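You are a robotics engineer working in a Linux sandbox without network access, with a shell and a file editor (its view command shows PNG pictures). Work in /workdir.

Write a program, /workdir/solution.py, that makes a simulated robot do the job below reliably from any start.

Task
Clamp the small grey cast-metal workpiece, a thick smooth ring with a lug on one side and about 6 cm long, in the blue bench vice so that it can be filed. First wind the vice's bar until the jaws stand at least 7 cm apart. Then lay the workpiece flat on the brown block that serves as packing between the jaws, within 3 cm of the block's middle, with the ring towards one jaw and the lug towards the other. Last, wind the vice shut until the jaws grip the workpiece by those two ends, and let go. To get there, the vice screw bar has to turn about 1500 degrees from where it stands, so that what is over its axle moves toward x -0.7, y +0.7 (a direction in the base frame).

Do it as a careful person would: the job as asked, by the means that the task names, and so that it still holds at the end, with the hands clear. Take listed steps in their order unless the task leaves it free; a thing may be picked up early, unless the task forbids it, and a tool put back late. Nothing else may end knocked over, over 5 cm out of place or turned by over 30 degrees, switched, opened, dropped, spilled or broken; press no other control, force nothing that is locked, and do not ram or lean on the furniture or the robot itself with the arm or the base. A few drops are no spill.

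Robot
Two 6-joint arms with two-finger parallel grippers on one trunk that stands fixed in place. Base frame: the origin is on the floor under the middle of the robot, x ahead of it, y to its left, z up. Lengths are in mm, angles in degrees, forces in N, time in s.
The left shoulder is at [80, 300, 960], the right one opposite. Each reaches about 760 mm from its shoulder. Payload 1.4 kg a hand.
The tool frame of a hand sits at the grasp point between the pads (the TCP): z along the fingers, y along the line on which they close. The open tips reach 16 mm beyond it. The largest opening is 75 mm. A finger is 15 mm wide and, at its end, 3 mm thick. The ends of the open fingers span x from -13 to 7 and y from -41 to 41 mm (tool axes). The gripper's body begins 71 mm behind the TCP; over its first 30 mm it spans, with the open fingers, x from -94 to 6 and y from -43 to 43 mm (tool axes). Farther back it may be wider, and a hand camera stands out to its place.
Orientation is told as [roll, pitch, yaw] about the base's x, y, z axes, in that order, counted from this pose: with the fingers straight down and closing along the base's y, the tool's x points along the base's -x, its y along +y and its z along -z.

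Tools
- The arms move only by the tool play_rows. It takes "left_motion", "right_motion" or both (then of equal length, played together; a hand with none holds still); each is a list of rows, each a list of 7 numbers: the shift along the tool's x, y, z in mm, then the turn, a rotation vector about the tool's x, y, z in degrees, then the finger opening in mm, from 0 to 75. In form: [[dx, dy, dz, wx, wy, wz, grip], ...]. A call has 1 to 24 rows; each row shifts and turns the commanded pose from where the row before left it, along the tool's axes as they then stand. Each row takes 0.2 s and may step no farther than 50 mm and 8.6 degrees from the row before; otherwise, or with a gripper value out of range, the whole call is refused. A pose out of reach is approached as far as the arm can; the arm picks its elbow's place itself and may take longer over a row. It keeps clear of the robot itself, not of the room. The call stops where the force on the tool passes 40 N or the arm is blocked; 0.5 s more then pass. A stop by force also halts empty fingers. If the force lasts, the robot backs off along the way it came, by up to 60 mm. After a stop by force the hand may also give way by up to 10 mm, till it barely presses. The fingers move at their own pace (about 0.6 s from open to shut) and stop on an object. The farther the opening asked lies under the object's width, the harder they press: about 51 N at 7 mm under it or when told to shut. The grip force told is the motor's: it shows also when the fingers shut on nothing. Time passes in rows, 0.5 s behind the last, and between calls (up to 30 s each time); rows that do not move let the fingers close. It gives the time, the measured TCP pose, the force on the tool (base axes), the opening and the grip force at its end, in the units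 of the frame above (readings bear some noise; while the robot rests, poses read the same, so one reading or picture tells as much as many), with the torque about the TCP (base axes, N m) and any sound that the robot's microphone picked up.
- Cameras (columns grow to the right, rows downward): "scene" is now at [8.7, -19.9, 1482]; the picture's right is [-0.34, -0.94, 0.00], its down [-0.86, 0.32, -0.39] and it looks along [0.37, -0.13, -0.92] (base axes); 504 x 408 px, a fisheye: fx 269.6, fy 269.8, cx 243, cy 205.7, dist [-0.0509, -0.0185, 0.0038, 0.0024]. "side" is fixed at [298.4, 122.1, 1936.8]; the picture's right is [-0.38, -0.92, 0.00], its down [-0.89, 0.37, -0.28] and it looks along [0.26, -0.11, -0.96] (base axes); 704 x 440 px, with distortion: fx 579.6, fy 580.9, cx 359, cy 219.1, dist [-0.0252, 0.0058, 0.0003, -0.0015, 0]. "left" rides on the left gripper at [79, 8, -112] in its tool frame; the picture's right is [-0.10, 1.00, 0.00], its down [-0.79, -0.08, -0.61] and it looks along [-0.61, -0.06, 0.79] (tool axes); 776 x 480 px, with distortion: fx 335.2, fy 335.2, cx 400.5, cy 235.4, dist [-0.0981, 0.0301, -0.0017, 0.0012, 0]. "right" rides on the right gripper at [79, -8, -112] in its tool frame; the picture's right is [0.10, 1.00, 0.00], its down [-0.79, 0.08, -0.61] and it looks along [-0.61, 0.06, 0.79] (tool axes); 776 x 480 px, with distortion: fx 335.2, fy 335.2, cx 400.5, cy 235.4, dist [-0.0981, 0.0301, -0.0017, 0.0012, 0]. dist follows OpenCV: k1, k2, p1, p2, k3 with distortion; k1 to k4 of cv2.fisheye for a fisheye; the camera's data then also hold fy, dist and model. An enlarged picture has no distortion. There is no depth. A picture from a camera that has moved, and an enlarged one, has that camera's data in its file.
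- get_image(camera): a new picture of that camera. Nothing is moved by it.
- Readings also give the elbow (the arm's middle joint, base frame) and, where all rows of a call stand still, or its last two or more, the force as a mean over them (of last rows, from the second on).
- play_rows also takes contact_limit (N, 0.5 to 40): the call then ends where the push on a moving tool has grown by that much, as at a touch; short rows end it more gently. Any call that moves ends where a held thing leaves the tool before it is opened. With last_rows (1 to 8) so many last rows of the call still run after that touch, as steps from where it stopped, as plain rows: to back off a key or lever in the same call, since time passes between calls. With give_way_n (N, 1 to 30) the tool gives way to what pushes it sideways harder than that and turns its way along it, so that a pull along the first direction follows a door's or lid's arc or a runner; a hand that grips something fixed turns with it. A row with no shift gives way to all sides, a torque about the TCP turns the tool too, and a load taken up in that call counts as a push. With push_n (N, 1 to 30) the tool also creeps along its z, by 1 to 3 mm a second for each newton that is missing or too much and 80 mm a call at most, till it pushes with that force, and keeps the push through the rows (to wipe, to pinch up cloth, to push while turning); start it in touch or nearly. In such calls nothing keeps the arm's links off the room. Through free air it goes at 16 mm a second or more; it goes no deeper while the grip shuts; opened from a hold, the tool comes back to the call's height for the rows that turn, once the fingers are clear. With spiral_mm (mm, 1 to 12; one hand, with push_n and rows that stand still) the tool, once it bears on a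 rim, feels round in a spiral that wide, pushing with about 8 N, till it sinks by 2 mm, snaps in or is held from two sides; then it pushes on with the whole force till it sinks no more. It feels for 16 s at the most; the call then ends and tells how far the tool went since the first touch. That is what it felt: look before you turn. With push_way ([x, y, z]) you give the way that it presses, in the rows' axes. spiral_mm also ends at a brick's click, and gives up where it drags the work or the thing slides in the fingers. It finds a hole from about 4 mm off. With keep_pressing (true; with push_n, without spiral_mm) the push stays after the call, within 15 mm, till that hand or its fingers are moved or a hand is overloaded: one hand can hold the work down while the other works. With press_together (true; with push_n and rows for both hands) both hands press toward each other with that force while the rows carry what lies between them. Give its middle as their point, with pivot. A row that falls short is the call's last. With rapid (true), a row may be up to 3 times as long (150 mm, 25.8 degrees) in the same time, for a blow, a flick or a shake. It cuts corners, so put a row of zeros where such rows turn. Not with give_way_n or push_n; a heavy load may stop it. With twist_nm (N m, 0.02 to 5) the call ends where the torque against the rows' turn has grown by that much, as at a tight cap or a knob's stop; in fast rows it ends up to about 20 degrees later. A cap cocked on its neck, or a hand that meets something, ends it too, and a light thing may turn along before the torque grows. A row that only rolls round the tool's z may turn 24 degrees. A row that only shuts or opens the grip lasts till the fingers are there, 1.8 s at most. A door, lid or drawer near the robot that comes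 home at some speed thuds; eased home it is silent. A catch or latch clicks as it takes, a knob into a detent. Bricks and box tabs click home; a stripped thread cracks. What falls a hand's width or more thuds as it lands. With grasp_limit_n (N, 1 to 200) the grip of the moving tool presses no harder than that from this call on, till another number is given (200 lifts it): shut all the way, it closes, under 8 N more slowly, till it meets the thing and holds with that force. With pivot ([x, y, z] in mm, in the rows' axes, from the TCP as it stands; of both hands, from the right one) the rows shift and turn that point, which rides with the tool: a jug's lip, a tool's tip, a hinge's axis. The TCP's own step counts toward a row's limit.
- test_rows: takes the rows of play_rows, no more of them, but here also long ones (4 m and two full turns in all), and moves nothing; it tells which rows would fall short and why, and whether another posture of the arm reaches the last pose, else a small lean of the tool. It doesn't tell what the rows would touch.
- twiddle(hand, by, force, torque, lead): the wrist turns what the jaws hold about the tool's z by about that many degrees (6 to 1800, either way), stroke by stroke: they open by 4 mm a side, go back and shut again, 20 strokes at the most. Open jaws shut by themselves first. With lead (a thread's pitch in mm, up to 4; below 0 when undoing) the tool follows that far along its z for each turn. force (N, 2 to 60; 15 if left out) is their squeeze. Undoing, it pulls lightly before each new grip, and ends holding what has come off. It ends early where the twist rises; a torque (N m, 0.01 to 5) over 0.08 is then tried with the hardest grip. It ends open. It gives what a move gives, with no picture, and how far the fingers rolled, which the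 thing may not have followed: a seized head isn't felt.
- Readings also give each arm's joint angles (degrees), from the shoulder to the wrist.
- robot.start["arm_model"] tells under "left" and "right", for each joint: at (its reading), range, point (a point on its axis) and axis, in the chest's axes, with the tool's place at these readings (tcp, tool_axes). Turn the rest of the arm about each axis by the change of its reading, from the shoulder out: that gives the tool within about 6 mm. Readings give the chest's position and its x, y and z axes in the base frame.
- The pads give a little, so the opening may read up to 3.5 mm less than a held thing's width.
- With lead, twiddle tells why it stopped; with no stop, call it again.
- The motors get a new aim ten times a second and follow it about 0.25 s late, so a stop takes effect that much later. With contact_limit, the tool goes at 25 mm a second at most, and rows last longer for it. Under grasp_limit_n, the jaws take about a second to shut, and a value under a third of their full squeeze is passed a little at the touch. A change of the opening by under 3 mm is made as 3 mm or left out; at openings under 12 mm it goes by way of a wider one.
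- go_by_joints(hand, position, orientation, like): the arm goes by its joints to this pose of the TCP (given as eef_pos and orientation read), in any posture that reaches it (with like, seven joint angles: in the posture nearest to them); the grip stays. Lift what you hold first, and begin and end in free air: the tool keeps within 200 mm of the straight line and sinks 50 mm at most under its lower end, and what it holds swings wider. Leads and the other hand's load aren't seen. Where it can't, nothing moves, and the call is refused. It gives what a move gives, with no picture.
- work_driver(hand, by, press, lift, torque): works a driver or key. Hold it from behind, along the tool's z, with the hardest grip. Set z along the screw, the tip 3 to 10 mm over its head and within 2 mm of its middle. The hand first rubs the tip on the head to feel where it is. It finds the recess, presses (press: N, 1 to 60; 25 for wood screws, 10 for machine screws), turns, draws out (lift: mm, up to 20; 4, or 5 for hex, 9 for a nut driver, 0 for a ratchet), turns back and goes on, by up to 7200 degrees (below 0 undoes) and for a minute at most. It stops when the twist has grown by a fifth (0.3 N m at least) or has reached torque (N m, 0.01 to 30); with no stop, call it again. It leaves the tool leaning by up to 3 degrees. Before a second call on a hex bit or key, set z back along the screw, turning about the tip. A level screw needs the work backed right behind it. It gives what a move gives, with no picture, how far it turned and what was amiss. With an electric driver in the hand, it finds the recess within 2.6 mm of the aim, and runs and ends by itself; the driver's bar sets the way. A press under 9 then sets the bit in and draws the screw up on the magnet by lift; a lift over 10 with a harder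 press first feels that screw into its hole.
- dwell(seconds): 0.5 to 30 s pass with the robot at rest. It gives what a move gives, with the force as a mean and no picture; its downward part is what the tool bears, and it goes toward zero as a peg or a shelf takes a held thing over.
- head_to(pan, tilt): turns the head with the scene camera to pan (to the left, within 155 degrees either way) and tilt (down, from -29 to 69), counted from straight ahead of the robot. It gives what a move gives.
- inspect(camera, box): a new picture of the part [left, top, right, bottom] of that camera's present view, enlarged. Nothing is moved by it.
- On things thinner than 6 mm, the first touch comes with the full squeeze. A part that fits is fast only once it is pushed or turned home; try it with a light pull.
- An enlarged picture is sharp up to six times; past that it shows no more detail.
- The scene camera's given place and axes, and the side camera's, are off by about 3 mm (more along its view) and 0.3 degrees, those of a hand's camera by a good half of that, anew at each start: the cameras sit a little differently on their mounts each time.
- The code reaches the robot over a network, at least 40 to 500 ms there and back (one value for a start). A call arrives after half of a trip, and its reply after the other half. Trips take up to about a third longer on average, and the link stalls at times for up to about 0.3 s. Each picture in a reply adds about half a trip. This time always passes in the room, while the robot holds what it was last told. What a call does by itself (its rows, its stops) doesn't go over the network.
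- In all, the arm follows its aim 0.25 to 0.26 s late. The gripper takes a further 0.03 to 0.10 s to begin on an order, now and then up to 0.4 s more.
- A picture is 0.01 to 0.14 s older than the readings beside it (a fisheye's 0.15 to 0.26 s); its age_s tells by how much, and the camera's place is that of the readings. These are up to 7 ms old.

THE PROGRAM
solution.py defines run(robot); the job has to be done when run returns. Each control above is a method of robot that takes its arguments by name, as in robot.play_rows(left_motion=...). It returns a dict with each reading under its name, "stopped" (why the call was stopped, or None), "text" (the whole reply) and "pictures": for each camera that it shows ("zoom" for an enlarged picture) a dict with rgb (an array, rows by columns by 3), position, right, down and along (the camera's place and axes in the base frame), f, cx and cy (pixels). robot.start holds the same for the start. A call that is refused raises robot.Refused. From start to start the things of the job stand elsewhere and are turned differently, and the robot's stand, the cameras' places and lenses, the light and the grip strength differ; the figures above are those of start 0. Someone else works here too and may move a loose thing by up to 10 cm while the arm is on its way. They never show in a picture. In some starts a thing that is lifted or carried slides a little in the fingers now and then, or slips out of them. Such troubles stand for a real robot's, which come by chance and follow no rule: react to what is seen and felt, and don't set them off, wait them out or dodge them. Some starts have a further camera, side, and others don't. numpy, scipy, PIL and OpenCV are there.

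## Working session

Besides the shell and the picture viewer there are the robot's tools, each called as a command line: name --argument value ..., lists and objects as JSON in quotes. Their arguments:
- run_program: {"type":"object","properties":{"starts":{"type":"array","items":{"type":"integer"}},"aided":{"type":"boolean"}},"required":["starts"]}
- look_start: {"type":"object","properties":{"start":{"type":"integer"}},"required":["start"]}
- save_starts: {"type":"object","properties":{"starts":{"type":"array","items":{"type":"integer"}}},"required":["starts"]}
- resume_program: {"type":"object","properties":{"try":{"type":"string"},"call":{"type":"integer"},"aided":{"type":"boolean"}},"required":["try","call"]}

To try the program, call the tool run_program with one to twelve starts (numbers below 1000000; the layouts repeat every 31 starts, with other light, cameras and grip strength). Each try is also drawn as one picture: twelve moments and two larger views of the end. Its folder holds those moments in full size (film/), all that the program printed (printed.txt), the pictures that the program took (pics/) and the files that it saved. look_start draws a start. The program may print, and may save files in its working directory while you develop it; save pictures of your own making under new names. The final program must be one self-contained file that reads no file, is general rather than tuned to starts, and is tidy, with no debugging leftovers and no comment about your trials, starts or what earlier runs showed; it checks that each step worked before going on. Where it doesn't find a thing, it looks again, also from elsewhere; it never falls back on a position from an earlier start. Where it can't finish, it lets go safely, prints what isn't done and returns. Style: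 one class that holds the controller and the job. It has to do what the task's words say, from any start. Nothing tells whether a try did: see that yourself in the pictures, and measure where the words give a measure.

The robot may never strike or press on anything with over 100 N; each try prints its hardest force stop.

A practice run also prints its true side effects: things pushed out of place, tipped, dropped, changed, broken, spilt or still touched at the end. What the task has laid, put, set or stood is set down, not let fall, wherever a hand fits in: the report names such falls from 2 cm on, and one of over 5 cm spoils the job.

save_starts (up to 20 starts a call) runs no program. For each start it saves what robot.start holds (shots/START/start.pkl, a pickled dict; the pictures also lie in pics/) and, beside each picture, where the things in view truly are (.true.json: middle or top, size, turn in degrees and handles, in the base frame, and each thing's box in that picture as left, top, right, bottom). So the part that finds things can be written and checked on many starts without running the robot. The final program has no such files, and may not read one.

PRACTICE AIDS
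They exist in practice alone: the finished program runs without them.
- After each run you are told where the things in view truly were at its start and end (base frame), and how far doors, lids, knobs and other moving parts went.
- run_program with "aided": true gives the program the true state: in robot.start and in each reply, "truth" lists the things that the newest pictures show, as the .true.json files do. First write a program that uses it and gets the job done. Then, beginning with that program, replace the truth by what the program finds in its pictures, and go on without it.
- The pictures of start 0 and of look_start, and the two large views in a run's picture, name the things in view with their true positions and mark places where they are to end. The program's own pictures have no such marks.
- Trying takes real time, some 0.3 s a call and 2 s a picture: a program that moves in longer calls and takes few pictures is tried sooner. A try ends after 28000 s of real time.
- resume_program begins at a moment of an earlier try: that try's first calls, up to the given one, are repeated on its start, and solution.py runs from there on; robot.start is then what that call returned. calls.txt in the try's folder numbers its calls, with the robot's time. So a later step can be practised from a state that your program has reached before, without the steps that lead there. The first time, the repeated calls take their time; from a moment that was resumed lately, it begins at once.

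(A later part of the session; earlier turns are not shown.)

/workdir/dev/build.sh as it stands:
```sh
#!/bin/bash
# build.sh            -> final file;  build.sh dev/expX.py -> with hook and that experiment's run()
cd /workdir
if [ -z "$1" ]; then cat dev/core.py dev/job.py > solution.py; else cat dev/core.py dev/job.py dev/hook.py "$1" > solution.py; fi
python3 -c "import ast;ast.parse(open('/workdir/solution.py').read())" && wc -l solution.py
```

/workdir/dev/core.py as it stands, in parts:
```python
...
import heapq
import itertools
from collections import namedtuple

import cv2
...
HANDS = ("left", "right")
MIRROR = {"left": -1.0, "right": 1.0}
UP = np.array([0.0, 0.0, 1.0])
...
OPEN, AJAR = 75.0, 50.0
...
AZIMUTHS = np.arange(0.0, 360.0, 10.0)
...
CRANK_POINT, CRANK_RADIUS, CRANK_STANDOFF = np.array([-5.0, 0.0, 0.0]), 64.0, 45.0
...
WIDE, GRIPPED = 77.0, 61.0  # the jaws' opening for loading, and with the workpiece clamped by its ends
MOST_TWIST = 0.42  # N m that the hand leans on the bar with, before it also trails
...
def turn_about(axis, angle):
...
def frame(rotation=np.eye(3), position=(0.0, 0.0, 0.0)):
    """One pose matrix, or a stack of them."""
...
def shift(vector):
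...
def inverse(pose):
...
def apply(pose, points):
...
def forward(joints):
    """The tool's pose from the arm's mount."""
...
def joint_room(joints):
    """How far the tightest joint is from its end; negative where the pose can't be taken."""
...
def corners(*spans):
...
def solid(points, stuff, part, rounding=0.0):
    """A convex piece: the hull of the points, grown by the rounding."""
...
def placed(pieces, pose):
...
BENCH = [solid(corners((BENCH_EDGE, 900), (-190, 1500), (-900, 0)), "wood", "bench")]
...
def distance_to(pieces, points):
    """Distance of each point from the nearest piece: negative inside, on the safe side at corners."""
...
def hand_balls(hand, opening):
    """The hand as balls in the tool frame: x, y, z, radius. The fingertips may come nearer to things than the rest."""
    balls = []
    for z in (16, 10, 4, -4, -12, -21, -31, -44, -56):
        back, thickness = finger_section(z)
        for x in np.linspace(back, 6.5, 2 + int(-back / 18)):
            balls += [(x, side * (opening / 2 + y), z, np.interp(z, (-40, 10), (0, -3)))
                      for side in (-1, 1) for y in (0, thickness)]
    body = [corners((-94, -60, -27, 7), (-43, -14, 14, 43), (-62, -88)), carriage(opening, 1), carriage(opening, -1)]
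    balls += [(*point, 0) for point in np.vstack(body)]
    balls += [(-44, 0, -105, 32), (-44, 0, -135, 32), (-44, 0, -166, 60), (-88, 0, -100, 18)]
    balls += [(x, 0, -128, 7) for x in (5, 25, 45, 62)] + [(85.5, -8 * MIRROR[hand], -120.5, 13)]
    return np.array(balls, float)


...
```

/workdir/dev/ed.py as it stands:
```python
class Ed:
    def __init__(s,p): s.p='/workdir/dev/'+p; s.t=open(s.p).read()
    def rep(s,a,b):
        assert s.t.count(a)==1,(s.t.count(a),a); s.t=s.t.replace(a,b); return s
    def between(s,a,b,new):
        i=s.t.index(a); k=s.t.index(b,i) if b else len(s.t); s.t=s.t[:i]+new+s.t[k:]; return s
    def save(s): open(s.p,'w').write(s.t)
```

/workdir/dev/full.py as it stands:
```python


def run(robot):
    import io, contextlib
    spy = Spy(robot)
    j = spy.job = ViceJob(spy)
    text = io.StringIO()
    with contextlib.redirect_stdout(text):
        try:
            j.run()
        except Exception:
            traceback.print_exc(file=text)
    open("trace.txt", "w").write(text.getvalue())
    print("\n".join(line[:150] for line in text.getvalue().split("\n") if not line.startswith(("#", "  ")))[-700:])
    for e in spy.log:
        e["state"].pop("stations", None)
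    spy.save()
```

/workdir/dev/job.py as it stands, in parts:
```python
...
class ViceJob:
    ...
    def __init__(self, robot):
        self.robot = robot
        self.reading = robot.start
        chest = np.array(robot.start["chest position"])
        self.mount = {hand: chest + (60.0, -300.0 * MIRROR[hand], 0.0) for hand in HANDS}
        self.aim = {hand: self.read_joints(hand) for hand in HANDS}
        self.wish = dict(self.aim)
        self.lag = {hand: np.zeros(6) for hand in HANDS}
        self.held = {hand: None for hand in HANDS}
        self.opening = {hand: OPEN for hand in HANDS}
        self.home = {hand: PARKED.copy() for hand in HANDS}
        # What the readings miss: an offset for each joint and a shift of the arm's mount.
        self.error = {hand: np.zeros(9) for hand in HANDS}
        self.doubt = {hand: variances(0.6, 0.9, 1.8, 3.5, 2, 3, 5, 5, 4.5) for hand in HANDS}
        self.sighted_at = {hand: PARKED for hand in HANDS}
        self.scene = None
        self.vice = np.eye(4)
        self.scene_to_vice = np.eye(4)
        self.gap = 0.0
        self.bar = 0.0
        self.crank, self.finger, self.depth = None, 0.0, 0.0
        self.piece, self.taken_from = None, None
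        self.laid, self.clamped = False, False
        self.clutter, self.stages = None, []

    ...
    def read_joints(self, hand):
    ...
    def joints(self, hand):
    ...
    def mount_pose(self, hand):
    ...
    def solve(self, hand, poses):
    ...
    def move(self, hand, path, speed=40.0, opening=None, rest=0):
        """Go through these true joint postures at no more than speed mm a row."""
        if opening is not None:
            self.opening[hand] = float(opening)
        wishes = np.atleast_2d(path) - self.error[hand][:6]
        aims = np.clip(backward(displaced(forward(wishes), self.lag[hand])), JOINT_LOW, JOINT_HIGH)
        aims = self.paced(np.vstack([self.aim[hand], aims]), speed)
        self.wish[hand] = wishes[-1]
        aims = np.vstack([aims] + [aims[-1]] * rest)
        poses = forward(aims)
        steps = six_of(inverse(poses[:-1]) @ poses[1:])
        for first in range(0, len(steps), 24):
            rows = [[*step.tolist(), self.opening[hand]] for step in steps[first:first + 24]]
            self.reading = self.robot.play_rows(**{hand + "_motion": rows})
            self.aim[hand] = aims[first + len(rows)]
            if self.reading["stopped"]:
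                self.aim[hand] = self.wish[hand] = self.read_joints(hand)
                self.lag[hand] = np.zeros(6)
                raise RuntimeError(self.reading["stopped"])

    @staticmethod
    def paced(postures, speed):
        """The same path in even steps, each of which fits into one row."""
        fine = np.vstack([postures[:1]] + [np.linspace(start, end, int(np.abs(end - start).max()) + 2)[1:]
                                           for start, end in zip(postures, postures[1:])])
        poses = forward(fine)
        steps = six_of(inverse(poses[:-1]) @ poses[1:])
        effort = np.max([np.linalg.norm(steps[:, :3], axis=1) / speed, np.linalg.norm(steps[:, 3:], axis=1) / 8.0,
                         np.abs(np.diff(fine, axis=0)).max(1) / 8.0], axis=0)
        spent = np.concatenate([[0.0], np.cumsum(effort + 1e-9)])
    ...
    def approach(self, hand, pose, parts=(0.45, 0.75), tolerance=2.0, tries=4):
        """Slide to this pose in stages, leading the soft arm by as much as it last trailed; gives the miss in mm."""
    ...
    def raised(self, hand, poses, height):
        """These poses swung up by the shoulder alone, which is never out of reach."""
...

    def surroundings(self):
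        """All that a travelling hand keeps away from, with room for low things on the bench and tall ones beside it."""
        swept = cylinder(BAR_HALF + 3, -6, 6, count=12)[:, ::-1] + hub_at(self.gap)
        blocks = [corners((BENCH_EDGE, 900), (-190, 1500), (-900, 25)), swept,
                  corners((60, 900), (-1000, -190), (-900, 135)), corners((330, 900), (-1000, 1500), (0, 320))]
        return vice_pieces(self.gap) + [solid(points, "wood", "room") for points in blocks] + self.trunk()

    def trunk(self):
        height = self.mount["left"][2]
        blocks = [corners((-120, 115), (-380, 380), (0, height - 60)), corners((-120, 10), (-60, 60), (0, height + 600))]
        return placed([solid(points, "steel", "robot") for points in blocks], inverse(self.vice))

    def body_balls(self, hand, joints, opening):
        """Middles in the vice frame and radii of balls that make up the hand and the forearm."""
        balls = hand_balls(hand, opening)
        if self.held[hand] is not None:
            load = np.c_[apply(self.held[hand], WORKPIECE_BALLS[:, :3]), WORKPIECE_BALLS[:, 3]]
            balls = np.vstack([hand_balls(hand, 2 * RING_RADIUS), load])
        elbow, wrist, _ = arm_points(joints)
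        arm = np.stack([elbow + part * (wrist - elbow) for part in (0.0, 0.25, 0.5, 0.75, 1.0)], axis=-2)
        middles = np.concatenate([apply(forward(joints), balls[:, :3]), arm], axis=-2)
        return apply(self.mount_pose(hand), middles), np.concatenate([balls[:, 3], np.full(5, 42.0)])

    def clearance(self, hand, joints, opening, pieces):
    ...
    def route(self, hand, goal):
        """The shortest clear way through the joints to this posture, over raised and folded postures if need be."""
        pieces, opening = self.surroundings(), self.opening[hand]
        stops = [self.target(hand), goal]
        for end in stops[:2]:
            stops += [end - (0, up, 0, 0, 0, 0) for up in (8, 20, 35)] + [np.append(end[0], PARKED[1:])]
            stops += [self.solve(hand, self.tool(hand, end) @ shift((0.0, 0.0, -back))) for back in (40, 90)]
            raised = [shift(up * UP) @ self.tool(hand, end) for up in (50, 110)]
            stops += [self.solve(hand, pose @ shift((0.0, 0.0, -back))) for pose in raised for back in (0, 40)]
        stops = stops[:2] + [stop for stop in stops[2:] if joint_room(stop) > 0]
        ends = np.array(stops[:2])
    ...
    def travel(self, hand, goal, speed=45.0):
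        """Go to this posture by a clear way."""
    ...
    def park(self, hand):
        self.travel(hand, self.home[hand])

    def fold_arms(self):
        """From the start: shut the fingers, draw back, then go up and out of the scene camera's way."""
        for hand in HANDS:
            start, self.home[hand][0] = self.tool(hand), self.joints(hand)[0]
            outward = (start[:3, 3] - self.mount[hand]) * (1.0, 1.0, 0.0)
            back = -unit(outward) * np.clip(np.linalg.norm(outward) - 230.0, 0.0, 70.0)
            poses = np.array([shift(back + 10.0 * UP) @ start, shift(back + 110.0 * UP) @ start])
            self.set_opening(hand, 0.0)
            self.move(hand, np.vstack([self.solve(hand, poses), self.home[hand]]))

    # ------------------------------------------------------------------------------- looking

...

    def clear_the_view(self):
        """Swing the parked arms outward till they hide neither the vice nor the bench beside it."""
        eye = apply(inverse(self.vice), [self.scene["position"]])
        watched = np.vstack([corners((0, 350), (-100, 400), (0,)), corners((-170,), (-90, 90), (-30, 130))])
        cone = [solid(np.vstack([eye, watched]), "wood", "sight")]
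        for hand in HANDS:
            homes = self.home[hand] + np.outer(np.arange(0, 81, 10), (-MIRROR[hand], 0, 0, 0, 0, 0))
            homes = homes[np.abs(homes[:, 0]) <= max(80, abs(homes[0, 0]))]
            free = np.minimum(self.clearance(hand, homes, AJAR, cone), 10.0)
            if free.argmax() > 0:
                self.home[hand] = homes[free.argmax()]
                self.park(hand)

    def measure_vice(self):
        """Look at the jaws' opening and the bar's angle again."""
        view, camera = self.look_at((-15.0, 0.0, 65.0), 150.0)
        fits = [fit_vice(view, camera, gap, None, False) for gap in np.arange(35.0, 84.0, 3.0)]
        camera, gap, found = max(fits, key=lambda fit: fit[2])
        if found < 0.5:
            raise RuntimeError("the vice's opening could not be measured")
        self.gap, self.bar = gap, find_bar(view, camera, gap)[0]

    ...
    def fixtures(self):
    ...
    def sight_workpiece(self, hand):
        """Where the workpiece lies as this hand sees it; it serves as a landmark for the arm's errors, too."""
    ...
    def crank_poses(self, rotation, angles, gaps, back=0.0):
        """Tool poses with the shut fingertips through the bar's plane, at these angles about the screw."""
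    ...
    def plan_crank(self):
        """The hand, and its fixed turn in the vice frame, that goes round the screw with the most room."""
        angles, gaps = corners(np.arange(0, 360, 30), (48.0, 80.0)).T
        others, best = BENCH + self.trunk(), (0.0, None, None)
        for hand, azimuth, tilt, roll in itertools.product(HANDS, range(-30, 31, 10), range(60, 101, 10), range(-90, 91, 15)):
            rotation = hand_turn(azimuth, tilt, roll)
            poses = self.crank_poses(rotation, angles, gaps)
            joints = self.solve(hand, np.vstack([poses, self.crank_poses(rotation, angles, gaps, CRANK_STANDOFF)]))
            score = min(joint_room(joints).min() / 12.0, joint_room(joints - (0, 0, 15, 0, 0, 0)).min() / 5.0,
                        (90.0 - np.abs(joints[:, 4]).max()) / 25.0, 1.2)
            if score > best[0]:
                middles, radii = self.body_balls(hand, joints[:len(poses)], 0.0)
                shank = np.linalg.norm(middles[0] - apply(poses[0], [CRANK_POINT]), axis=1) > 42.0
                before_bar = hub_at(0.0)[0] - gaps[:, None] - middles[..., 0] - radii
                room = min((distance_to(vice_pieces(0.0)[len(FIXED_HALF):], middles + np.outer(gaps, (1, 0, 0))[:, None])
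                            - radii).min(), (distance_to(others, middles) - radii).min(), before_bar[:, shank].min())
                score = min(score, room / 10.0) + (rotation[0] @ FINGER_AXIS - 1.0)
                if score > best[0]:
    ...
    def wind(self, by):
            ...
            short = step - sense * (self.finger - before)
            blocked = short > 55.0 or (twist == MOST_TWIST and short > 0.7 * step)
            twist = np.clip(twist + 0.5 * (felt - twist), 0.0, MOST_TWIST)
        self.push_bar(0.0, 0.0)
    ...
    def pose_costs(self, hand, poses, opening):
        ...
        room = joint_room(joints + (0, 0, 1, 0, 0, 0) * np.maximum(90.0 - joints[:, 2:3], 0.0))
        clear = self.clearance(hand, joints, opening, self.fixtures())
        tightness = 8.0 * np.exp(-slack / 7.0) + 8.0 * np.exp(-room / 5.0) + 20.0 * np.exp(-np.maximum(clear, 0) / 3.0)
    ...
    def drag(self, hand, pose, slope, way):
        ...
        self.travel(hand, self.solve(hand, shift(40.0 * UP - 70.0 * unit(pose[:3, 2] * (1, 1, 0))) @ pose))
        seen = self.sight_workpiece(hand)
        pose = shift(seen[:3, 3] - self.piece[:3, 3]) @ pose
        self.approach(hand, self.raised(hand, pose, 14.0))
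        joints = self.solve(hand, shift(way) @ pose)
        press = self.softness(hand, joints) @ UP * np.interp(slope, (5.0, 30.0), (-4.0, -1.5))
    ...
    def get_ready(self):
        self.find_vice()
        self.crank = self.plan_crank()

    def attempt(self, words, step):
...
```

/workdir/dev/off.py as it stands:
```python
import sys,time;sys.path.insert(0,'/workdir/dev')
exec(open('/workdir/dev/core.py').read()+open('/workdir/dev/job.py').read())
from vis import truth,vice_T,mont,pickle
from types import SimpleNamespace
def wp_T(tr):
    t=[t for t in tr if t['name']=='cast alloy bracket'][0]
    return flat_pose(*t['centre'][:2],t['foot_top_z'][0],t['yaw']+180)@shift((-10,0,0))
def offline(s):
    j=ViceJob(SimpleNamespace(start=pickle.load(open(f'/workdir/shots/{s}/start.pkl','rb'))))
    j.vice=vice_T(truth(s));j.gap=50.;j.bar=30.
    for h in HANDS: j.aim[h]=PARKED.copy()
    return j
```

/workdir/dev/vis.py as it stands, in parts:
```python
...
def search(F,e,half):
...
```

View /workdir/v/over.png

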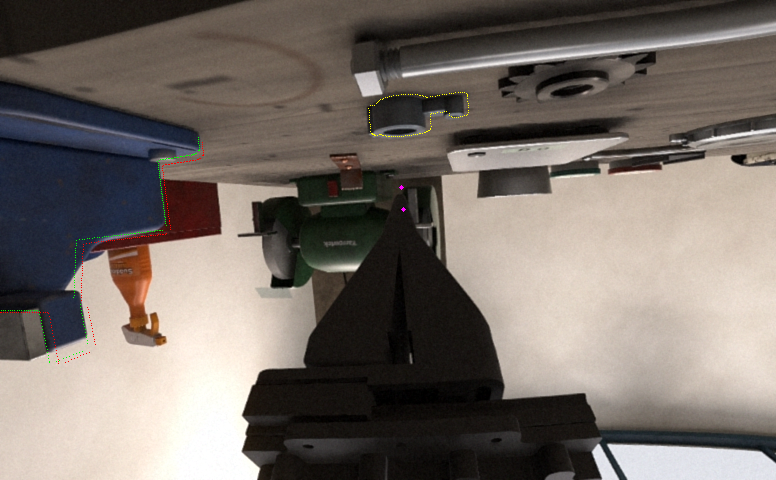

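```bash
cd /workdir/dev && export OMP_NUM_THREADS=1 && python3 - <<'E'
from ed import Ed
c=Ed('core.py')
c.rep("import itertools\n","import itertools\nimport re\n")
c.rep("(-44, 0, -166, 60)","(-44, 0, -166, 48)")
c.rep("MIRROR = {","OTHER = {\"left\": \"right\", \"right\": \"left\"}\nMIRROR = {")
c.save()
e=Ed('job.py')
e.rep('''        self.wish = dict(self.aim)
''','''        self.wish = dict(self.aim)
        self.adrift = set(HANDS)  # the arms whose commanded pose is known only roughly
''')
e.between('''            if self.reading["stopped"]:
''','''    @staticmethod
    def paced''','''            short = re.search(r"row (\\d+): ([^;]*); short by", self.reading["text"])
            if self.reading["stopped"] or short:
                self.aim[hand] = self.wish[hand] = self.read_joints(hand)
                self.lag[hand] = np.zeros(6)
                self.adrift.add(hand)
                raise RuntimeError(self.reading["stopped"] or short[2])

''')
e.rep('''    def surroundings(self):
''','''    def surroundings(self, hand):
''')
e.rep('''[solid(points, "wood", "room") for points in blocks] + self.trunk()
''','''[solid(points, "wood", "room") for points in blocks] + self.robot_parts(hand)
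''')
e.between("    def trunk(self):","    def body_balls(",'''    def trunk(self):
        height = self.mount["left"][2]
        blocks = [corners((-120, 166), (-380, 380), (0, height - 100)), corners((-120, 10), (-60, 60), (0, height + 600))]
        return placed([solid(points, "steel", "robot") for points in blocks], inverse(self.vice))

    def robot_parts(self, hand):
        """The trunk, and a box round the other arm."""
        middles, radii = self.body_balls(OTHER[hand], self.joints(OTHER[hand]), self.opening[OTHER[hand]])
        along_arm = self.mount_pose(OTHER[hand]) @ frame(turn_about(2, self.joints(OTHER[hand])[0]))
        middles, radii = apply(inverse(along_arm), middles), radii[:, None] + 15.0
        box = corners(*zip((middles - radii).min(0), (middles + radii).max(0)))
        return self.trunk() + [solid(apply(along_arm, box), "steel", "robot")]

''')
e.rep("self.surroundings(), self.opening","self.surroundings(hand), self.opening")
e.rep('''        self.travel(hand, self.home[hand])
''','''        self.travel(hand, self.home[hand])
        if hand in self.adrift:
            self.anchor(hand)

    def anchor(self, hand):
        """Rows are only steps, so command the present aim outright to make it exact again."""
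        pose = shift(self.mount[hand]) @ forward(self.aim[hand])
        angles = Rotation.from_matrix(pose[:3, :3] @ turn_about(1, 180.0)).as_euler("xyz", degrees=True)
        self.reading = self.robot.go_by_joints(hand=hand, position=pose[:3, 3].tolist(), orientation=angles.tolist(),
                                               like=list(self.reading[hand + "_joint angles"]))
        self.adrift.discard(hand)
''')
e.rep('''            self.move(hand, np.vstack([self.solve(hand, poses), self.home[hand]]))
''','''            self.move(hand, np.vstack([self.solve(hand, poses), self.home[hand]]))
            self.anchor(hand)
''')
e.between("    def clear_the_view(self):","    def measure_vice(",'''    def swing_clear(self, hand, points, margin):
        """Swing this parked arm outward till it keeps the margin from the hull of these points."""
        homes = self.home[hand] + np.outer(np.arange(0, 81, 10), (-MIRROR[hand], 0, 0, 0, 0, 0))
        homes = homes[np.abs(homes[:, 0]) <= max(80, abs(homes[0, 0]))]
        free = np.minimum(self.clearance(hand, homes, AJAR, [solid(points, "wood", "room")]), margin)
        if free.argmax() > 0:
            self.home[hand] = homes[free.argmax()]
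            self.park(hand)

    def clear_the_view(self):
        """Have the parked arms hide neither the vice nor the bench beside it."""
        eye = apply(inverse(self.vice), [self.scene["position"]])
        cone = np.vstack([eye, corners((0, 350), (-100, 400), (0,)), corners((-170,), (-90, 90), (-30, 130))])
        for hand in HANDS:
            self.swing_clear(hand, cone, 10.0)

''')
e.rep('''        self.crank = self.plan_crank()
''','''        hand, rotation = self.plan_crank()
        postures = self.solve(hand, self.crank_poses(rotation, AZIMUTHS, WIDE, CRANK_STANDOFF))
        self.swing_clear(OTHER[hand], self.body_balls(hand, postures, 0.0)[0].reshape(-1, 3), 150.0)
        self.crank = hand, rotation
''')
e.rep('''        others, best = BENCH + self.trunk(), (0.0, None, None)
''','''        trunk, best = self.trunk(), (0.0, None, None)
''')
e.rep('''(distance_to(others, middles) - radii).min(), before_bar[:, shank].min())
''','''(distance_to(BENCH, middles) - radii).min(), before_bar[:, shank].min(),
                           0.5 * self.clearance(hand, joints, 0.0, trunk).min())
''')
e.rep('''            blocked = short > 55.0 or (twist == MOST_TWIST and short > 0.7 * step)
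''','''            hard = twist == MOST_TWIST or np.linalg.norm(self.reading[hand + "_ft_force"]) > 25.0
            blocked = short > 55.0 or (hard and short > 0.7 * step)
''')
e.rep("clear = self.clearance(hand, joints, opening, self.fixtures())","clear = self.clearance(hand, joints, opening, self.fixtures() + self.robot_parts(hand))")
e.rep('''        seen = self.sight_workpiece(hand)
        pose = shift(seen[:3, 3] - self.piece[:3, 3]) @ pose
        self.approach(hand, self.raised(hand, pose, 14.0))
''','''        place = self.piece[:3, 3]
        for height, parts in ((24.0, (0.45, 0.75)), (14.0, ())):
            seen = self.sight_workpiece(hand)[:3, 3]
            pose, place = shift(seen - place) @ pose, seen
            self.approach(hand, self.raised(hand, pose, height), parts, 3.0, 2)
''')
e.save()
E
cat > t_crank2.py <<'E'
from off import *
from multiprocessing import Pool
np.set_printoptions(precision=1,suppress=True,linewidth=200)
def one(s):
    j=offline(s)
    for h in HANDS: j.reading[h+'_joint angles']=[0,-30,0,105,70,90,0]
    try: hand,R=j.plan_crank()
    except RuntimeError as e: return s,str(e)
    angles,gaps=corners(np.arange(0,360,15),(48.,80.)).T
    J=j.solve(hand,j.crank_poses(R,angles,gaps));S=j.solve(hand,j.crank_poses(R,angles,gaps,CRANK_STANDOFF))
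    return s,j.vice[:2,3],hand,R[:,2]*10,R[:,0]*10,'room %.0f trunk %.0f %.0f other %.0f'%(joint_room(np.vstack([J,S])).min(),j.clearance(hand,J,0.,j.trunk()).min(),j.clearance(hand,S,0.,j.trunk()).min(),j.clearance(hand,S,0.,j.robot_parts(hand)[2:]).min())
if __name__=='__main__':
    for r in Pool(4).map(one,range(31)): print(*r)
E
python3 t_crank2.py
```

```text
0 [648.7  54.7] right [ 9.3  3.4 -1.7] [ 2.9 -9.2 -2.5] room 15 trunk 99 84 other 212
1 [547. -70.] left [ 8.5 -1.5 -5. ] [ 1.7  9.8 -0. ] room 38 trunk 30 25 other 12
2 [478.7 -82.7] left [ 8.1 -3.  -5. ] [ 2.1  9.5 -2.2] room 13 trunk 42 25 other 176
3 [ 547. -120.] left [ 8.5 -1.5 -5. ] [ 1.7  9.8 -0. ] room 34 trunk 30 25 other -21
4 [597. -70.] left [ 8.1 -4.7 -3.4] [ 5.   8.7 -0. ] room 31 trunk 39 29 other 38
5 [647. -70.] left [ 9.3 -3.4 -1.7] [ 3.4  9.4 -0. ] room 19 trunk 53 29 other 38
6 [ 597. -120.] left [ 8.1 -4.7 -3.4] [ 5.   8.7 -0. ] room 35 trunk 42 29 other 19
7 [648.7  54.7] right [ 9.3  3.4 -1.7] [ 2.9 -9.2 -2.5] room 15 trunk 99 84 other 213
8 [597. -70.] left [ 8.1 -4.7 -3.4] [ 5.   8.7 -0. ] room 31 trunk 39 29 other 38
9 [597. -70.] left [ 8.1 -4.7 -3.4] [ 5.   8.7 -0. ] room 31 trunk 39 29 other 38
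10 [ 597. -120.] left [ 8.1 -4.7 -3.4] [ 5.   8.7 -0. ] room 35 trunk 42 29 other 19
11 [597. -70.] left [ 8.1 -4.7 -3.4] [ 5.   8.7 -0. ] room 31 trunk 39 29 other 38
12 [ 547. -170.] left [ 8.1 -3.  -5. ] [ 3.4  9.4 -0. ] room 24 trunk 30 25 other -32
13 [506.7 337.7] right [ 8.8  3.2 -3.4] [ 3.4 -9.4 -0. ] room 23 trunk 39 18 other 10
14 [547. -70.] left [ 8.5 -1.5 -5. ] [ 1.7  9.8 -0. ] room 38 trunk 30 25 other 12
15 [506.7 266.7] right [ 8.8  3.2 -3.4] [ 3.4 -9.4 -0. ] room 21 trunk 38 18 other 32
16 [ 597. -170.] left [ 8.1 -4.7 -3.4] [ 5.   8.7 -0. ] room 37 trunk 45 29 other -5
17 [718.7 -16.3] right [ 9.3 -3.4 -1.7] [ 2.9  9.2 -2.5] room 15 trunk 121 104 other 257
18 [647. -70.] left [ 9.3 -3.4 -1.7] [ 3.4  9.4 -0. ] room 19 trunk 53 29 other 38
19 [506.7 266.7] right [ 8.8  3.2 -3.4] [ 3.4 -9.4 -0. ] room 21 trunk 38 18 other 32
20 [ 597. -170.] left [ 8.1 -4.7 -3.4] [ 5.   8.7 -0. ] room 37 trunk 45 29 other -5
21 [ 547. -120.] left [ 8.5 -1.5 -5. ] [ 1.7  9.8 -0. ] room 34 trunk 30 25 other -21
22 [ 547. -120.] left [ 8.5 -1.5 -5. ] [ 1.7  9.8 -0. ] room 35 trunk 30 25 other -21
23 [597. -20.] left [ 8.1 -4.7 -3.4] [ 5.   8.7 -0. ] room 23 trunk 34 29 other 68
24 [718.7 -16.3] right [ 9.3 -3.4 -1.7] [ 2.9  9.2 -2.5] room 15 trunk 121 104 other 257
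25 [597. -70.] left [ 8.1 -4.7 -3.4] [ 5.   8.7 -0. ] room 31 trunk 39 29 other 38
26 [ 597. -120.] left [ 8.1 -4.7 -3.4] [ 5.   8.7 -0. ] room 35 trunk 42 29 other 19
27 [ 647. -120.] left [ 9.3 -3.4 -1.7] [ 3.4  9.4 -0. ] room 27 trunk 54 33 other 23
28 [478.7 -82.7] left [ 8.1 -3.  -5. ] [ 2.1  9.5 -2.2] room 13 trunk 42 25 other 176
29 [597. -70.] left [ 8.1 -4.7 -3.4] [ 5.   8.7 -0. ] room 31 trunk 39 29 other 38
30 [ 597. -170.] left [ 8.1 -4.7 -3.4] [ 5.   8.7 -0. ] room 37 trunk 45 29 other -5
```

```bash
cd /workdir/dev && export OMP_NUM_THREADS=1 && grep plan_crank ../runs/01[3-9]*/trace.txt | sed 's/.*runs\/[0-9]*_start//; s/\/trace.*plan_crank://' | sort -n | uniq | tr -s ' ' | paste - - ; python3 - <<'E'
from ed import Ed
e=Ed('job.py')
e.rep("0.5 * self.clearance(hand, joints, 0.0, trunk).min())","self.clearance(hand, joints, 0.0, trunk).min())")
e.save()
E
python3 t_crank2.py | awk '!s[$2 $3 $4]++'
```

```text
0 right, [ 9.3, 3.4, -1.7], [ 2.9, -9.2, -2.5]	2 left, [ 8.1, -3. , -5. ], [ 2.1, 9.5, -2.2]
3 left, [ 9.3, -3.4, -1.7], [ 3.4, 9.4, -0. ]	4 left, [ 9.3, -3.4, -1.7], [ 3.4, 9.4, -0. ]
5 left, [ 9.3, -3.4, -1.7], [ 3.4, 9.4, -0. ]	6 left, [ 9.3, -3.4, -1.7], [ 3.4, 9.4, -0. ]
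7 right, [ 9.3, 3.4, -1.7], [ 2.9, -9.2, -2.5]	8 left, [ 9.3, -3.4, -1.7], [ 3.4, 9.4, -0. ]
9 left, [ 9.3, -3.4, -1.7], [ 3.4, 9.4, -0. ]	10 left, [ 9.3, -3.4, -1.7], [ 3.4, 9.4, -0. ]
11 left, [ 9.3, -3.4, -1.7], [ 3.4, 9.4, -0. ]	12 left, [ 9.3, -3.4, -1.7], [ 3.4, 9.4, -0. ]
13 right, [ 9.3, -3.4, -1.7], [ 3.4, 9.4, -0. ]	14 left, [ 9.3, -3.4, -1.7], [ 3.4, 9.4, -0. ]
15 right, [ 9.3, -3.4, -1.7], [ 2.9, 9.2, -2.5]	16 left, [ 9.3, -3.4, -1.7], [ 3.4, 9.4, -0. ]
17 right, [ 9.3, -3.4, -1.7], [ 2.9, 9.2, -2.5]	18 left, [ 9.3, -3.4, -1.7], [ 3.4, 9.4, -0. ]
19 right, [ 9.3, -3.4, -1.7], [ 2.9, 9.2, -2.5]	20 left, [ 9.3, -3.4, -1.7], [ 3.4, 9.4, -0. ]
21 left, [ 9.3, -3.4, -1.7], [ 3.4, 9.4, -0. ]	22 left, [ 9.3, -3.4, -1.7], [ 3.4, 9.4, -0. ]
23 left, [ 8.8, -3.2, -3.4], [ 3.4, 9.4, -0. ]	24 right, [ 9.3, -3.4, -1.7], [ 2.9, 9.2, -2.5]
25 left, [ 9.3, -3.4, -1.7], [ 3.4, 9.4, -0. ]	26 left, [ 9.3, -3.4, -1.7], [ 3.4, 9.4, -0. ]
27 left, [ 9.3, -3.4, -1.7], [ 3.4, 9.4, -0. ]	
0 [648.7  54.7] right [ 9.3  3.4 -1.7] [ 2.9 -9.2 -2.5] room 15 trunk 99 84 other 212
1 [547. -70.] left [ 8.5 -1.5 -5. ] [ 1.7  9.8 -0. ] room 38 trunk 30 25 other 12
2 [478.7 -82.7] left [ 8.1 -3.  -5. ] [ 2.1  9.5 -2.2] room 13 trunk 42 25 other 176
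3 [ 547. -120.] left [ 8.5 -1.5 -5. ] [ 1.7  9.8 -0. ] room 34 trunk 30 25 other -21
4 [597. -70.] left [ 8.8 -3.2 -3.4] [ 3.4  9.4 -0. ] room 38 trunk 37 24 other 30
5 [647. -70.] left [ 9.3 -3.4 -1.7] [ 3.4  9.4 -0. ] room 19 trunk 53 29 other 38
6 [ 597. -120.] left [ 8.8 -3.2 -3.4] [ 3.4  9.4 -0. ] room 41 trunk 41 24 other 8
12 [ 547. -170.] left [ 8.1 -3.  -5. ] [ 3.4  9.4 -0. ] room 24 trunk 30 25 other -32
13 [506.7 337.7] right [ 8.5  4.9 -1.7] [ 5.  -8.7 -0. ] room 21 trunk 37 12 other 28
15 [506.7 266.7] right [ 8.8  3.2 -3.4] [ 3.4 -9.4 -0. ] room 21 trunk 38 18 other 32
16 [ 597. -170.] left [ 8.8 -3.2 -3.4] [ 3.4  9.4 -0. ] room 27 trunk 44 24 other -15
17 [718.7 -16.3] right [ 9.3 -3.4 -1.7] [ 2.9  9.2 -2.5] room 15 trunk 121 104 other 257
23 [597. -20.] left [ 8.8 -3.2 -3.4] [ 3.4  9.4 -0. ] room 30 trunk 34 24 other 58
27 [ 647. -120.] left [ 9.3 -3.4 -1.7] [ 3.4  9.4 -0. ] room 27 trunk 54 33 other 23
```

```bash
cd /workdir/dev && ./build.sh dev/full.py
```

```text
1648 solution.py
```

run_program --starts '[16,14,20,13,28,30]' --aided true

```text
start 16: the program ran to its end; ended at 310 s after 170 calls; force stops 0; side effects: none; picture: runs/021_start16/film.png
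truly, at the start (base frame, mm): vice screw bar middle [475.0, -170.0, 914.0], turned to 3000.0 degrees (shut 0.0, open 200.0); cast alloy bracket middle [715.0, 73.0, 877.0], turned -89.0 degrees; sanding block middle [572.0, -170.0, 945.0], turned -90.0 degrees; vice jaw middle [550.0, -170.0, 938.0], slid to 50.0 (shut 0.0, open 80.0); front wheel axle middle [630.0, 159.0, 878.0], turned 0.0 degrees; greasy drive sprocket middle [690.0, 160.0, 873.0], turned -90.0 degrees; axle nut middle [630.0, 67.0, 878.0], turned 0.0 degrees
truly, at the end (base frame, mm): vice screw bar middle [466.0, -170.0, 914.0], turned to 3533.7 degrees (shut 0.0, open 200.0); cast alloy bracket middle [569.0, -171.0, 969.0], turned 0.0 degrees; sanding block middle [563.0, -170.0, 945.0], turned -90.0 degrees; vice jaw middle [541.0, -170.0, 938.0], slid to 58.9 (shut 0.0, open 80.0); front wheel axle middle [629.0, 159.0, 878.0], turned -1.0 degrees
truly, parts that move: vice screw bar turns from 0 (shut) to 200 (open) degrees: 3000 at the start, 3000 to 4491.3 on the way, 3533.7 at the end; vice jaw slides from 0 (shut) to 80 (open) mm: 50 at the start, 50 to 74.9 on the way, 58.9 at the end; kitchen scale tare button slides from 0 (shut) to 2 (open) mm: -0 at the start, -0 to -0 on the way, -0 at the end; bench grinder switch turns from -7 (shut) to 7 (open) degrees: -7 at the start, -7 to -7 on the way, -7 at the end
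The workpiece is clamped in the vice.

start 14: the program ran to its end; ended at 262 s after 132 calls; force stops 0; side effects: none; picture: runs/021_start14/film.png
truly, at the start (base frame, mm): vice screw bar middle [425.0, -70.0, 914.0], turned to 3000.0 degrees (shut 0.0, open 200.0); cast alloy bracket middle [682.0, 100.0, 877.0], turned -56.0 degrees; sanding block middle [522.0, -70.0, 945.0], turned -90.0 degrees; front wheel axle middle [580.0, 259.0, 878.0], turned 0.0 degrees; axle nut middle [580.0, 167.0, 878.0], turned 0.0 degrees; greasy drive sprocket middle [640.0, 260.0, 873.0], turned -90.0 degrees; vice jaw middle [500.0, -70.0, 938.0], slid to 50.0 (shut 0.0, open 80.0); kitchen scale tare button middle [794.0, 215.0, 887.0], slid to -0.0 (shut 0.0, open 2.0); red sorting tray middle [770.0, -470.0, 978.0], turned -90.0 degrees
truly, at the end (base frame, mm): vice screw bar middle [416.0, -70.0, 914.0], turned to 3532.1 degrees (shut 0.0, open 200.0); cast alloy bracket middle [519.0, -70.0, 969.0], turned 0.0 degrees; sanding block middle [513.0, -70.0, 945.0], turned -90.0 degrees; front wheel axle middle [580.0, 259.0, 878.0], turned 0.0 degrees; axle nut middle [580.0, 167.0, 878.0], turned 0.0 degrees; greasy drive sprocket middle [640.0, 260.0, 873.0], turned -90.0 degrees; vice jaw middle [491.0, -70.0, 938.0], slid to 58.9 (shut 0.0, open 80.0)
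truly, parts that move: vice screw bar turns from 0 (shut) to 200 (open) degrees: 3000 at the start, 3000 to 4489.3 on the way, 3532.1 at the end; vice jaw slides from 0 (shut) to 80 (open) mm: 50 at the start, 50 to 74.8 on the way, 58.9 at the end; kitchen scale tare button slides from 0 (shut) to 2 (open) mm: -0 at the start, -0 to -0 on the way, -0 at the end; bench grinder switch turns from -7 (shut) to 7 (open) degrees: -7 at the start, -7 to -7 on the way, -7 at the end; bench grinder wheels turns from 0 (shut) to 180 (open) degrees: 0 at the start, 0 to 0 on the way, 0 at the end
The workpiece is clamped in the vice.

start 20: the program ran to its end; ended at 239 s after 134 calls; force stops 0; side effects: none; picture: runs/021_start20/film.png
truly, at the start (base frame, mm): vice screw bar middle [475.0, -170.0, 914.0], turned to 3000.0 degrees (shut 0.0, open 200.0); cast alloy bracket middle [634.0, -49.0, 877.0], turned 65.0 degrees; sanding block middle [572.0, -170.0, 945.0], turned -90.0 degrees; vice jaw middle [550.0, -170.0, 938.0], slid to 50.0 (shut 0.0, open 80.0); front wheel axle middle [630.0, 159.0, 878.0], turned 0.0 degrees; greasy drive sprocket middle [690.0, 160.0, 873.0], turned -90.0 degrees; axle nut middle [630.0, 67.0, 878.0], turned 0.0 degrees
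truly, at the end (base frame, mm): vice screw bar middle [466.0, -170.0, 914.0], turned to 3531.7 degrees (shut 0.0, open 200.0); cast alloy bracket middle [569.0, -171.0, 969.0], turned 0.0 degrees; sanding block middle [563.0, -170.0, 945.0], turned -90.0 degrees; front wheel axle middle [630.0, 159.0, 878.0], turned 0.0 degrees
truly, parts that move: vice screw bar turns from 0 (shut) to 200 (open) degrees: 3000 at the start, 3000 to 4491.9 on the way, 3531.7 at the end; vice jaw slides from 0 (shut) to 80 (open) mm: 50 at the start, 50 to 74.9 on the way, 58.9 at the end; kitchen scale tare button slides from 0 (shut) to 2 (open) mm: -0 at the start, -0 to -0 on the way, -0 at the end; bench grinder switch turns from -7 (shut) to 7 (open) degrees: -7 at the start, -7 to -7 on the way, -7 at the end
The workpiece is clamped in the vice.

start 13: the program ran to its end; ended at 187 s after 111 calls; force stops 1, the hardest at 42 N; side effects: none; picture: runs/021_start13/film.png
truly, at the start (base frame, mm): vice screw bar middle [421.0, 251.0, 914.0], turned to 3000.0 degrees (shut 0.0, open 200.0); cast alloy bracket middle [477.0, 557.0, 877.0], turned 104.0 degrees; sanding block middle [489.0, 320.0, 945.0], turned -45.0 degrees; front wheel axle middle [298.0, 593.0, 878.0], turned 45.0 degrees; axle nut middle [363.0, 528.0, 878.0], turned 45.0 degrees; greasy drive sprocket middle [339.0, 636.0, 873.0], turned -45.0 degrees; kitchen scale tare button middle [480.0, 713.0, 887.0], slid to -0.0 (shut 0.0, open 2.0); vice jaw middle [473.0, 304.0, 938.0], slid to 50.0 (shut 0.0, open 80.0); left steel cupboard door middle [298.0, -705.0, 920.0], turned to 0.0 degrees (shut 0.0, open 105.0); kitchen scale middle [502.0, 813.0, 877.0], turned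 -45.0 degrees
truly, at the end (base frame, mm): vice screw bar middle [414.0, 245.0, 914.0], turned to 3531.1 degrees (shut 0.0, open 200.0); cast alloy bracket middle [488.0, 316.0, 969.0], turned 45.0 degrees; sanding block middle [483.0, 313.0, 945.0], turned -45.0 degrees; front wheel axle middle [298.0, 593.0, 878.0], turned 45.0 degrees; axle nut middle [363.0, 528.0, 878.0], turned 45.0 degrees; greasy drive sprocket middle [339.0, 636.0, 873.0], turned -45.0 degrees; vice jaw middle [467.0, 297.0, 938.0], slid to 58.9 (shut 0.0, open 80.0); kitchen scale tare button middle [480.0, 713.0, 887.0], slid to -0.0 (shut 0.0, open 2.0)
truly, parts that move: vice screw bar turns from 0 (shut) to 200 (open) degrees: 3000 at the start, 3000 to 4498.8 on the way, 3531.1 at the end; kitchen scale tare button slides from 0 (shut) to 2 (open) mm: -0 at the start, -0 to -0 on the way, -0 at the end; vice jaw slides from 0 (shut) to 80 (open) mm: 50 at the start, 50 to 75 on the way, 58.9 at the end; left steel cupboard door turns from 0 (shut) to 105 (open) degrees: 0 at the start, 0 to 0 on the way, 0 at the end; bench grinder switch turns from -7 (shut) to 7 (open) degrees: -7 at the start, -7 to -7 on the way, -7 at the end; bench grinder wheels turns from 0 (shut) to 180 (open) degrees: 0 at the start, 0 to 0 on the way, 0 at the end
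Trouble while winding the vice shut: stopped in row 6 (right hand): the force on the tool passed its limit at 42 N (the readings are from after the st
The workpiece is clamped in the vice.

start 28: the program ran to its end; ended at 218 s after 132 calls; force stops 0; side effects: none; picture: runs/021_start28/film.png
truly, at the start (base frame, mm): vice screw bar middle [392.0, 4.0, 914.0], turned to 3000.0 degrees (shut 0.0, open 200.0); cast alloy bracket middle [684.0, -92.0, 877.0], turned 180.0 degrees; sanding block middle [461.0, -65.0, 945.0], turned -135.0 degrees; red sorting tray middle [354.0, -523.0, 978.0], turned -135.0 degrees; vice jaw middle [445.0, -49.0, 938.0], slid to 50.0 (shut 0.0, open 80.0); yellow sorting tray middle [258.0, -619.0, 978.0], turned -131.0 degrees; axle nut middle [670.0, 62.0, 878.0], turned -45.0 degrees; front wheel axle middle [735.0, 127.0, 878.0], turned -45.0 degrees; degreaser spray bottle middle [502.0, -658.0, 1072.0], turned -135.0 degrees; rusty exhaust hanger middle [799.0, -233.0, 885.0], turned -60.0 degrees; top tool cabinet drawer middle [203.0, -670.0, 863.0], slid to 0.0 (shut 0.0, open 375.0); greasy drive sprocket middle [778.0, 85.0, 873.0], turned -135.0 degrees; bench grinder switch middle [831.0, -364.0, 896.0], turned to -7.0 degrees (shut -7.0, open 7.0); second tool cabinet drawer middle [203.0, -670.0, 755.0], slid to 0.0 (shut 0.0, open 375.0); degreaser spray bottle trigger middle [524.0, -636.0, 1140.0], turned to -0.0 degrees (shut 0.0, open 20.0)
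truly, at the end (base frame, mm): vice screw bar middle [386.0, 10.0, 914.0], turned to 3532.8 degrees (shut 0.0, open 200.0); cast alloy bracket middle [459.0, -62.0, 969.0], turned 135.0 degrees; sanding block middle [455.0, -59.0, 945.0], turned -135.0 degrees; red sorting tray middle [354.0, -523.0, 978.0], turned -135.0 degrees; yellow sorting tray middle [258.0, -619.0, 978.0], turned -131.0 degrees; vice jaw middle [439.0, -43.0, 938.0], slid to 58.9 (shut 0.0, open 80.0); degreaser spray bottle trigger middle [524.0, -636.0, 1140.0], turned to -0.0 degrees (shut 0.0, open 20.0); degreaser spray bottle middle [502.0, -658.0, 1072.0], turned -135.0 degrees; top tool cabinet drawer middle [203.0, -670.0, 863.0], slid to 0.0 (shut 0.0, open 375.0); green sorting tray middle [163.0, -714.0, 978.0], turned -127.0 degrees
truly, parts that move: vice screw bar turns from 0 (shut) to 200 (open) degrees: 3000 at the start, 3000 to 4492.1 on the way, 3532.8 at the end; vice jaw slides from 0 (shut) to 80 (open) mm: 50 at the start, 50 to 74.9 on the way, 58.9 at the end; top tool cabinet drawer slides from 0 (shut) to 375 (open) mm: 0 at the start, 0 to 0 on the way, 0 at the end; bench grinder switch turns from -7 (shut) to 7 (open) degrees: -7 at the start, -7 to -7 on the way, -7 at the end; second tool cabinet drawer slides from 0 (shut) to 375 (open) mm: 0 at the start, 0 to 0 on the way, 0 at the end; degreaser spray bottle trigger turns from 0 (shut) to 20 (open) degrees: -0 at the start, -0 to -0 on the way, -0 at the end; kitchen scale tare button slides from 0 (shut) to 2 (open) mm: -0 at the start, -0 to -0 on the way, -0 at the end; bench grinder wheels turns from 0 (shut) to 180 (open) degrees: 0 at the start, 0 to 0 on the way, 0 at the end
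The workpiece is clamped in the vice.

start 30: the program ran to its end; ended at 235 s after 134 calls; force stops 0; side effects: none; picture: runs/021_start30/film.png
truly, at the start (base frame, mm): vice screw bar middle [475.0, -170.0, 914.0], turned to 3000.0 degrees (shut 0.0, open 200.0); cast alloy bracket middle [674.0, -27.0, 877.0], turned -93.0 degrees; sanding block middle [572.0, -170.0, 945.0], turned -90.0 degrees; vice jaw middle [550.0, -170.0, 938.0], slid to 50.0 (shut 0.0, open 80.0); front wheel axle middle [630.0, 159.0, 878.0], turned 0.0 degrees; greasy drive sprocket middle [690.0, 160.0, 873.0], turned -90.0 degrees; axle nut middle [630.0, 67.0, 878.0], turned 0.0 degrees
truly, at the end (base frame, mm): vice screw bar middle [466.0, -170.0, 914.0], turned to 3532.9 degrees (shut 0.0, open 200.0); cast alloy bracket middle [569.0, -174.0, 969.0], turned 0.0 degrees; sanding block middle [563.0, -170.0, 945.0], turned -90.0 degrees; front wheel axle middle [630.0, 159.0, 878.0], turned 0.0 degrees
truly, parts that move: vice screw bar turns from 0 (shut) to 200 (open) degrees: 3000 at the start, 3000 to 4491 on the way, 3532.9 at the end; vice jaw slides from 0 (shut) to 80 (open) mm: 50 at the start, 50 to 74.9 on the way, 58.9 at the end; kitchen scale tare button slides from 0 (shut) to 2 (open) mm: -0 at the start, -0 to -0 on the way, -0 at the end; bench grinder switch turns from -7 (shut) to 7 (open) degrees: -7 at the start, -7 to -7 on the way, -7 at the end
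The workpiece is clamped in the vice.
```

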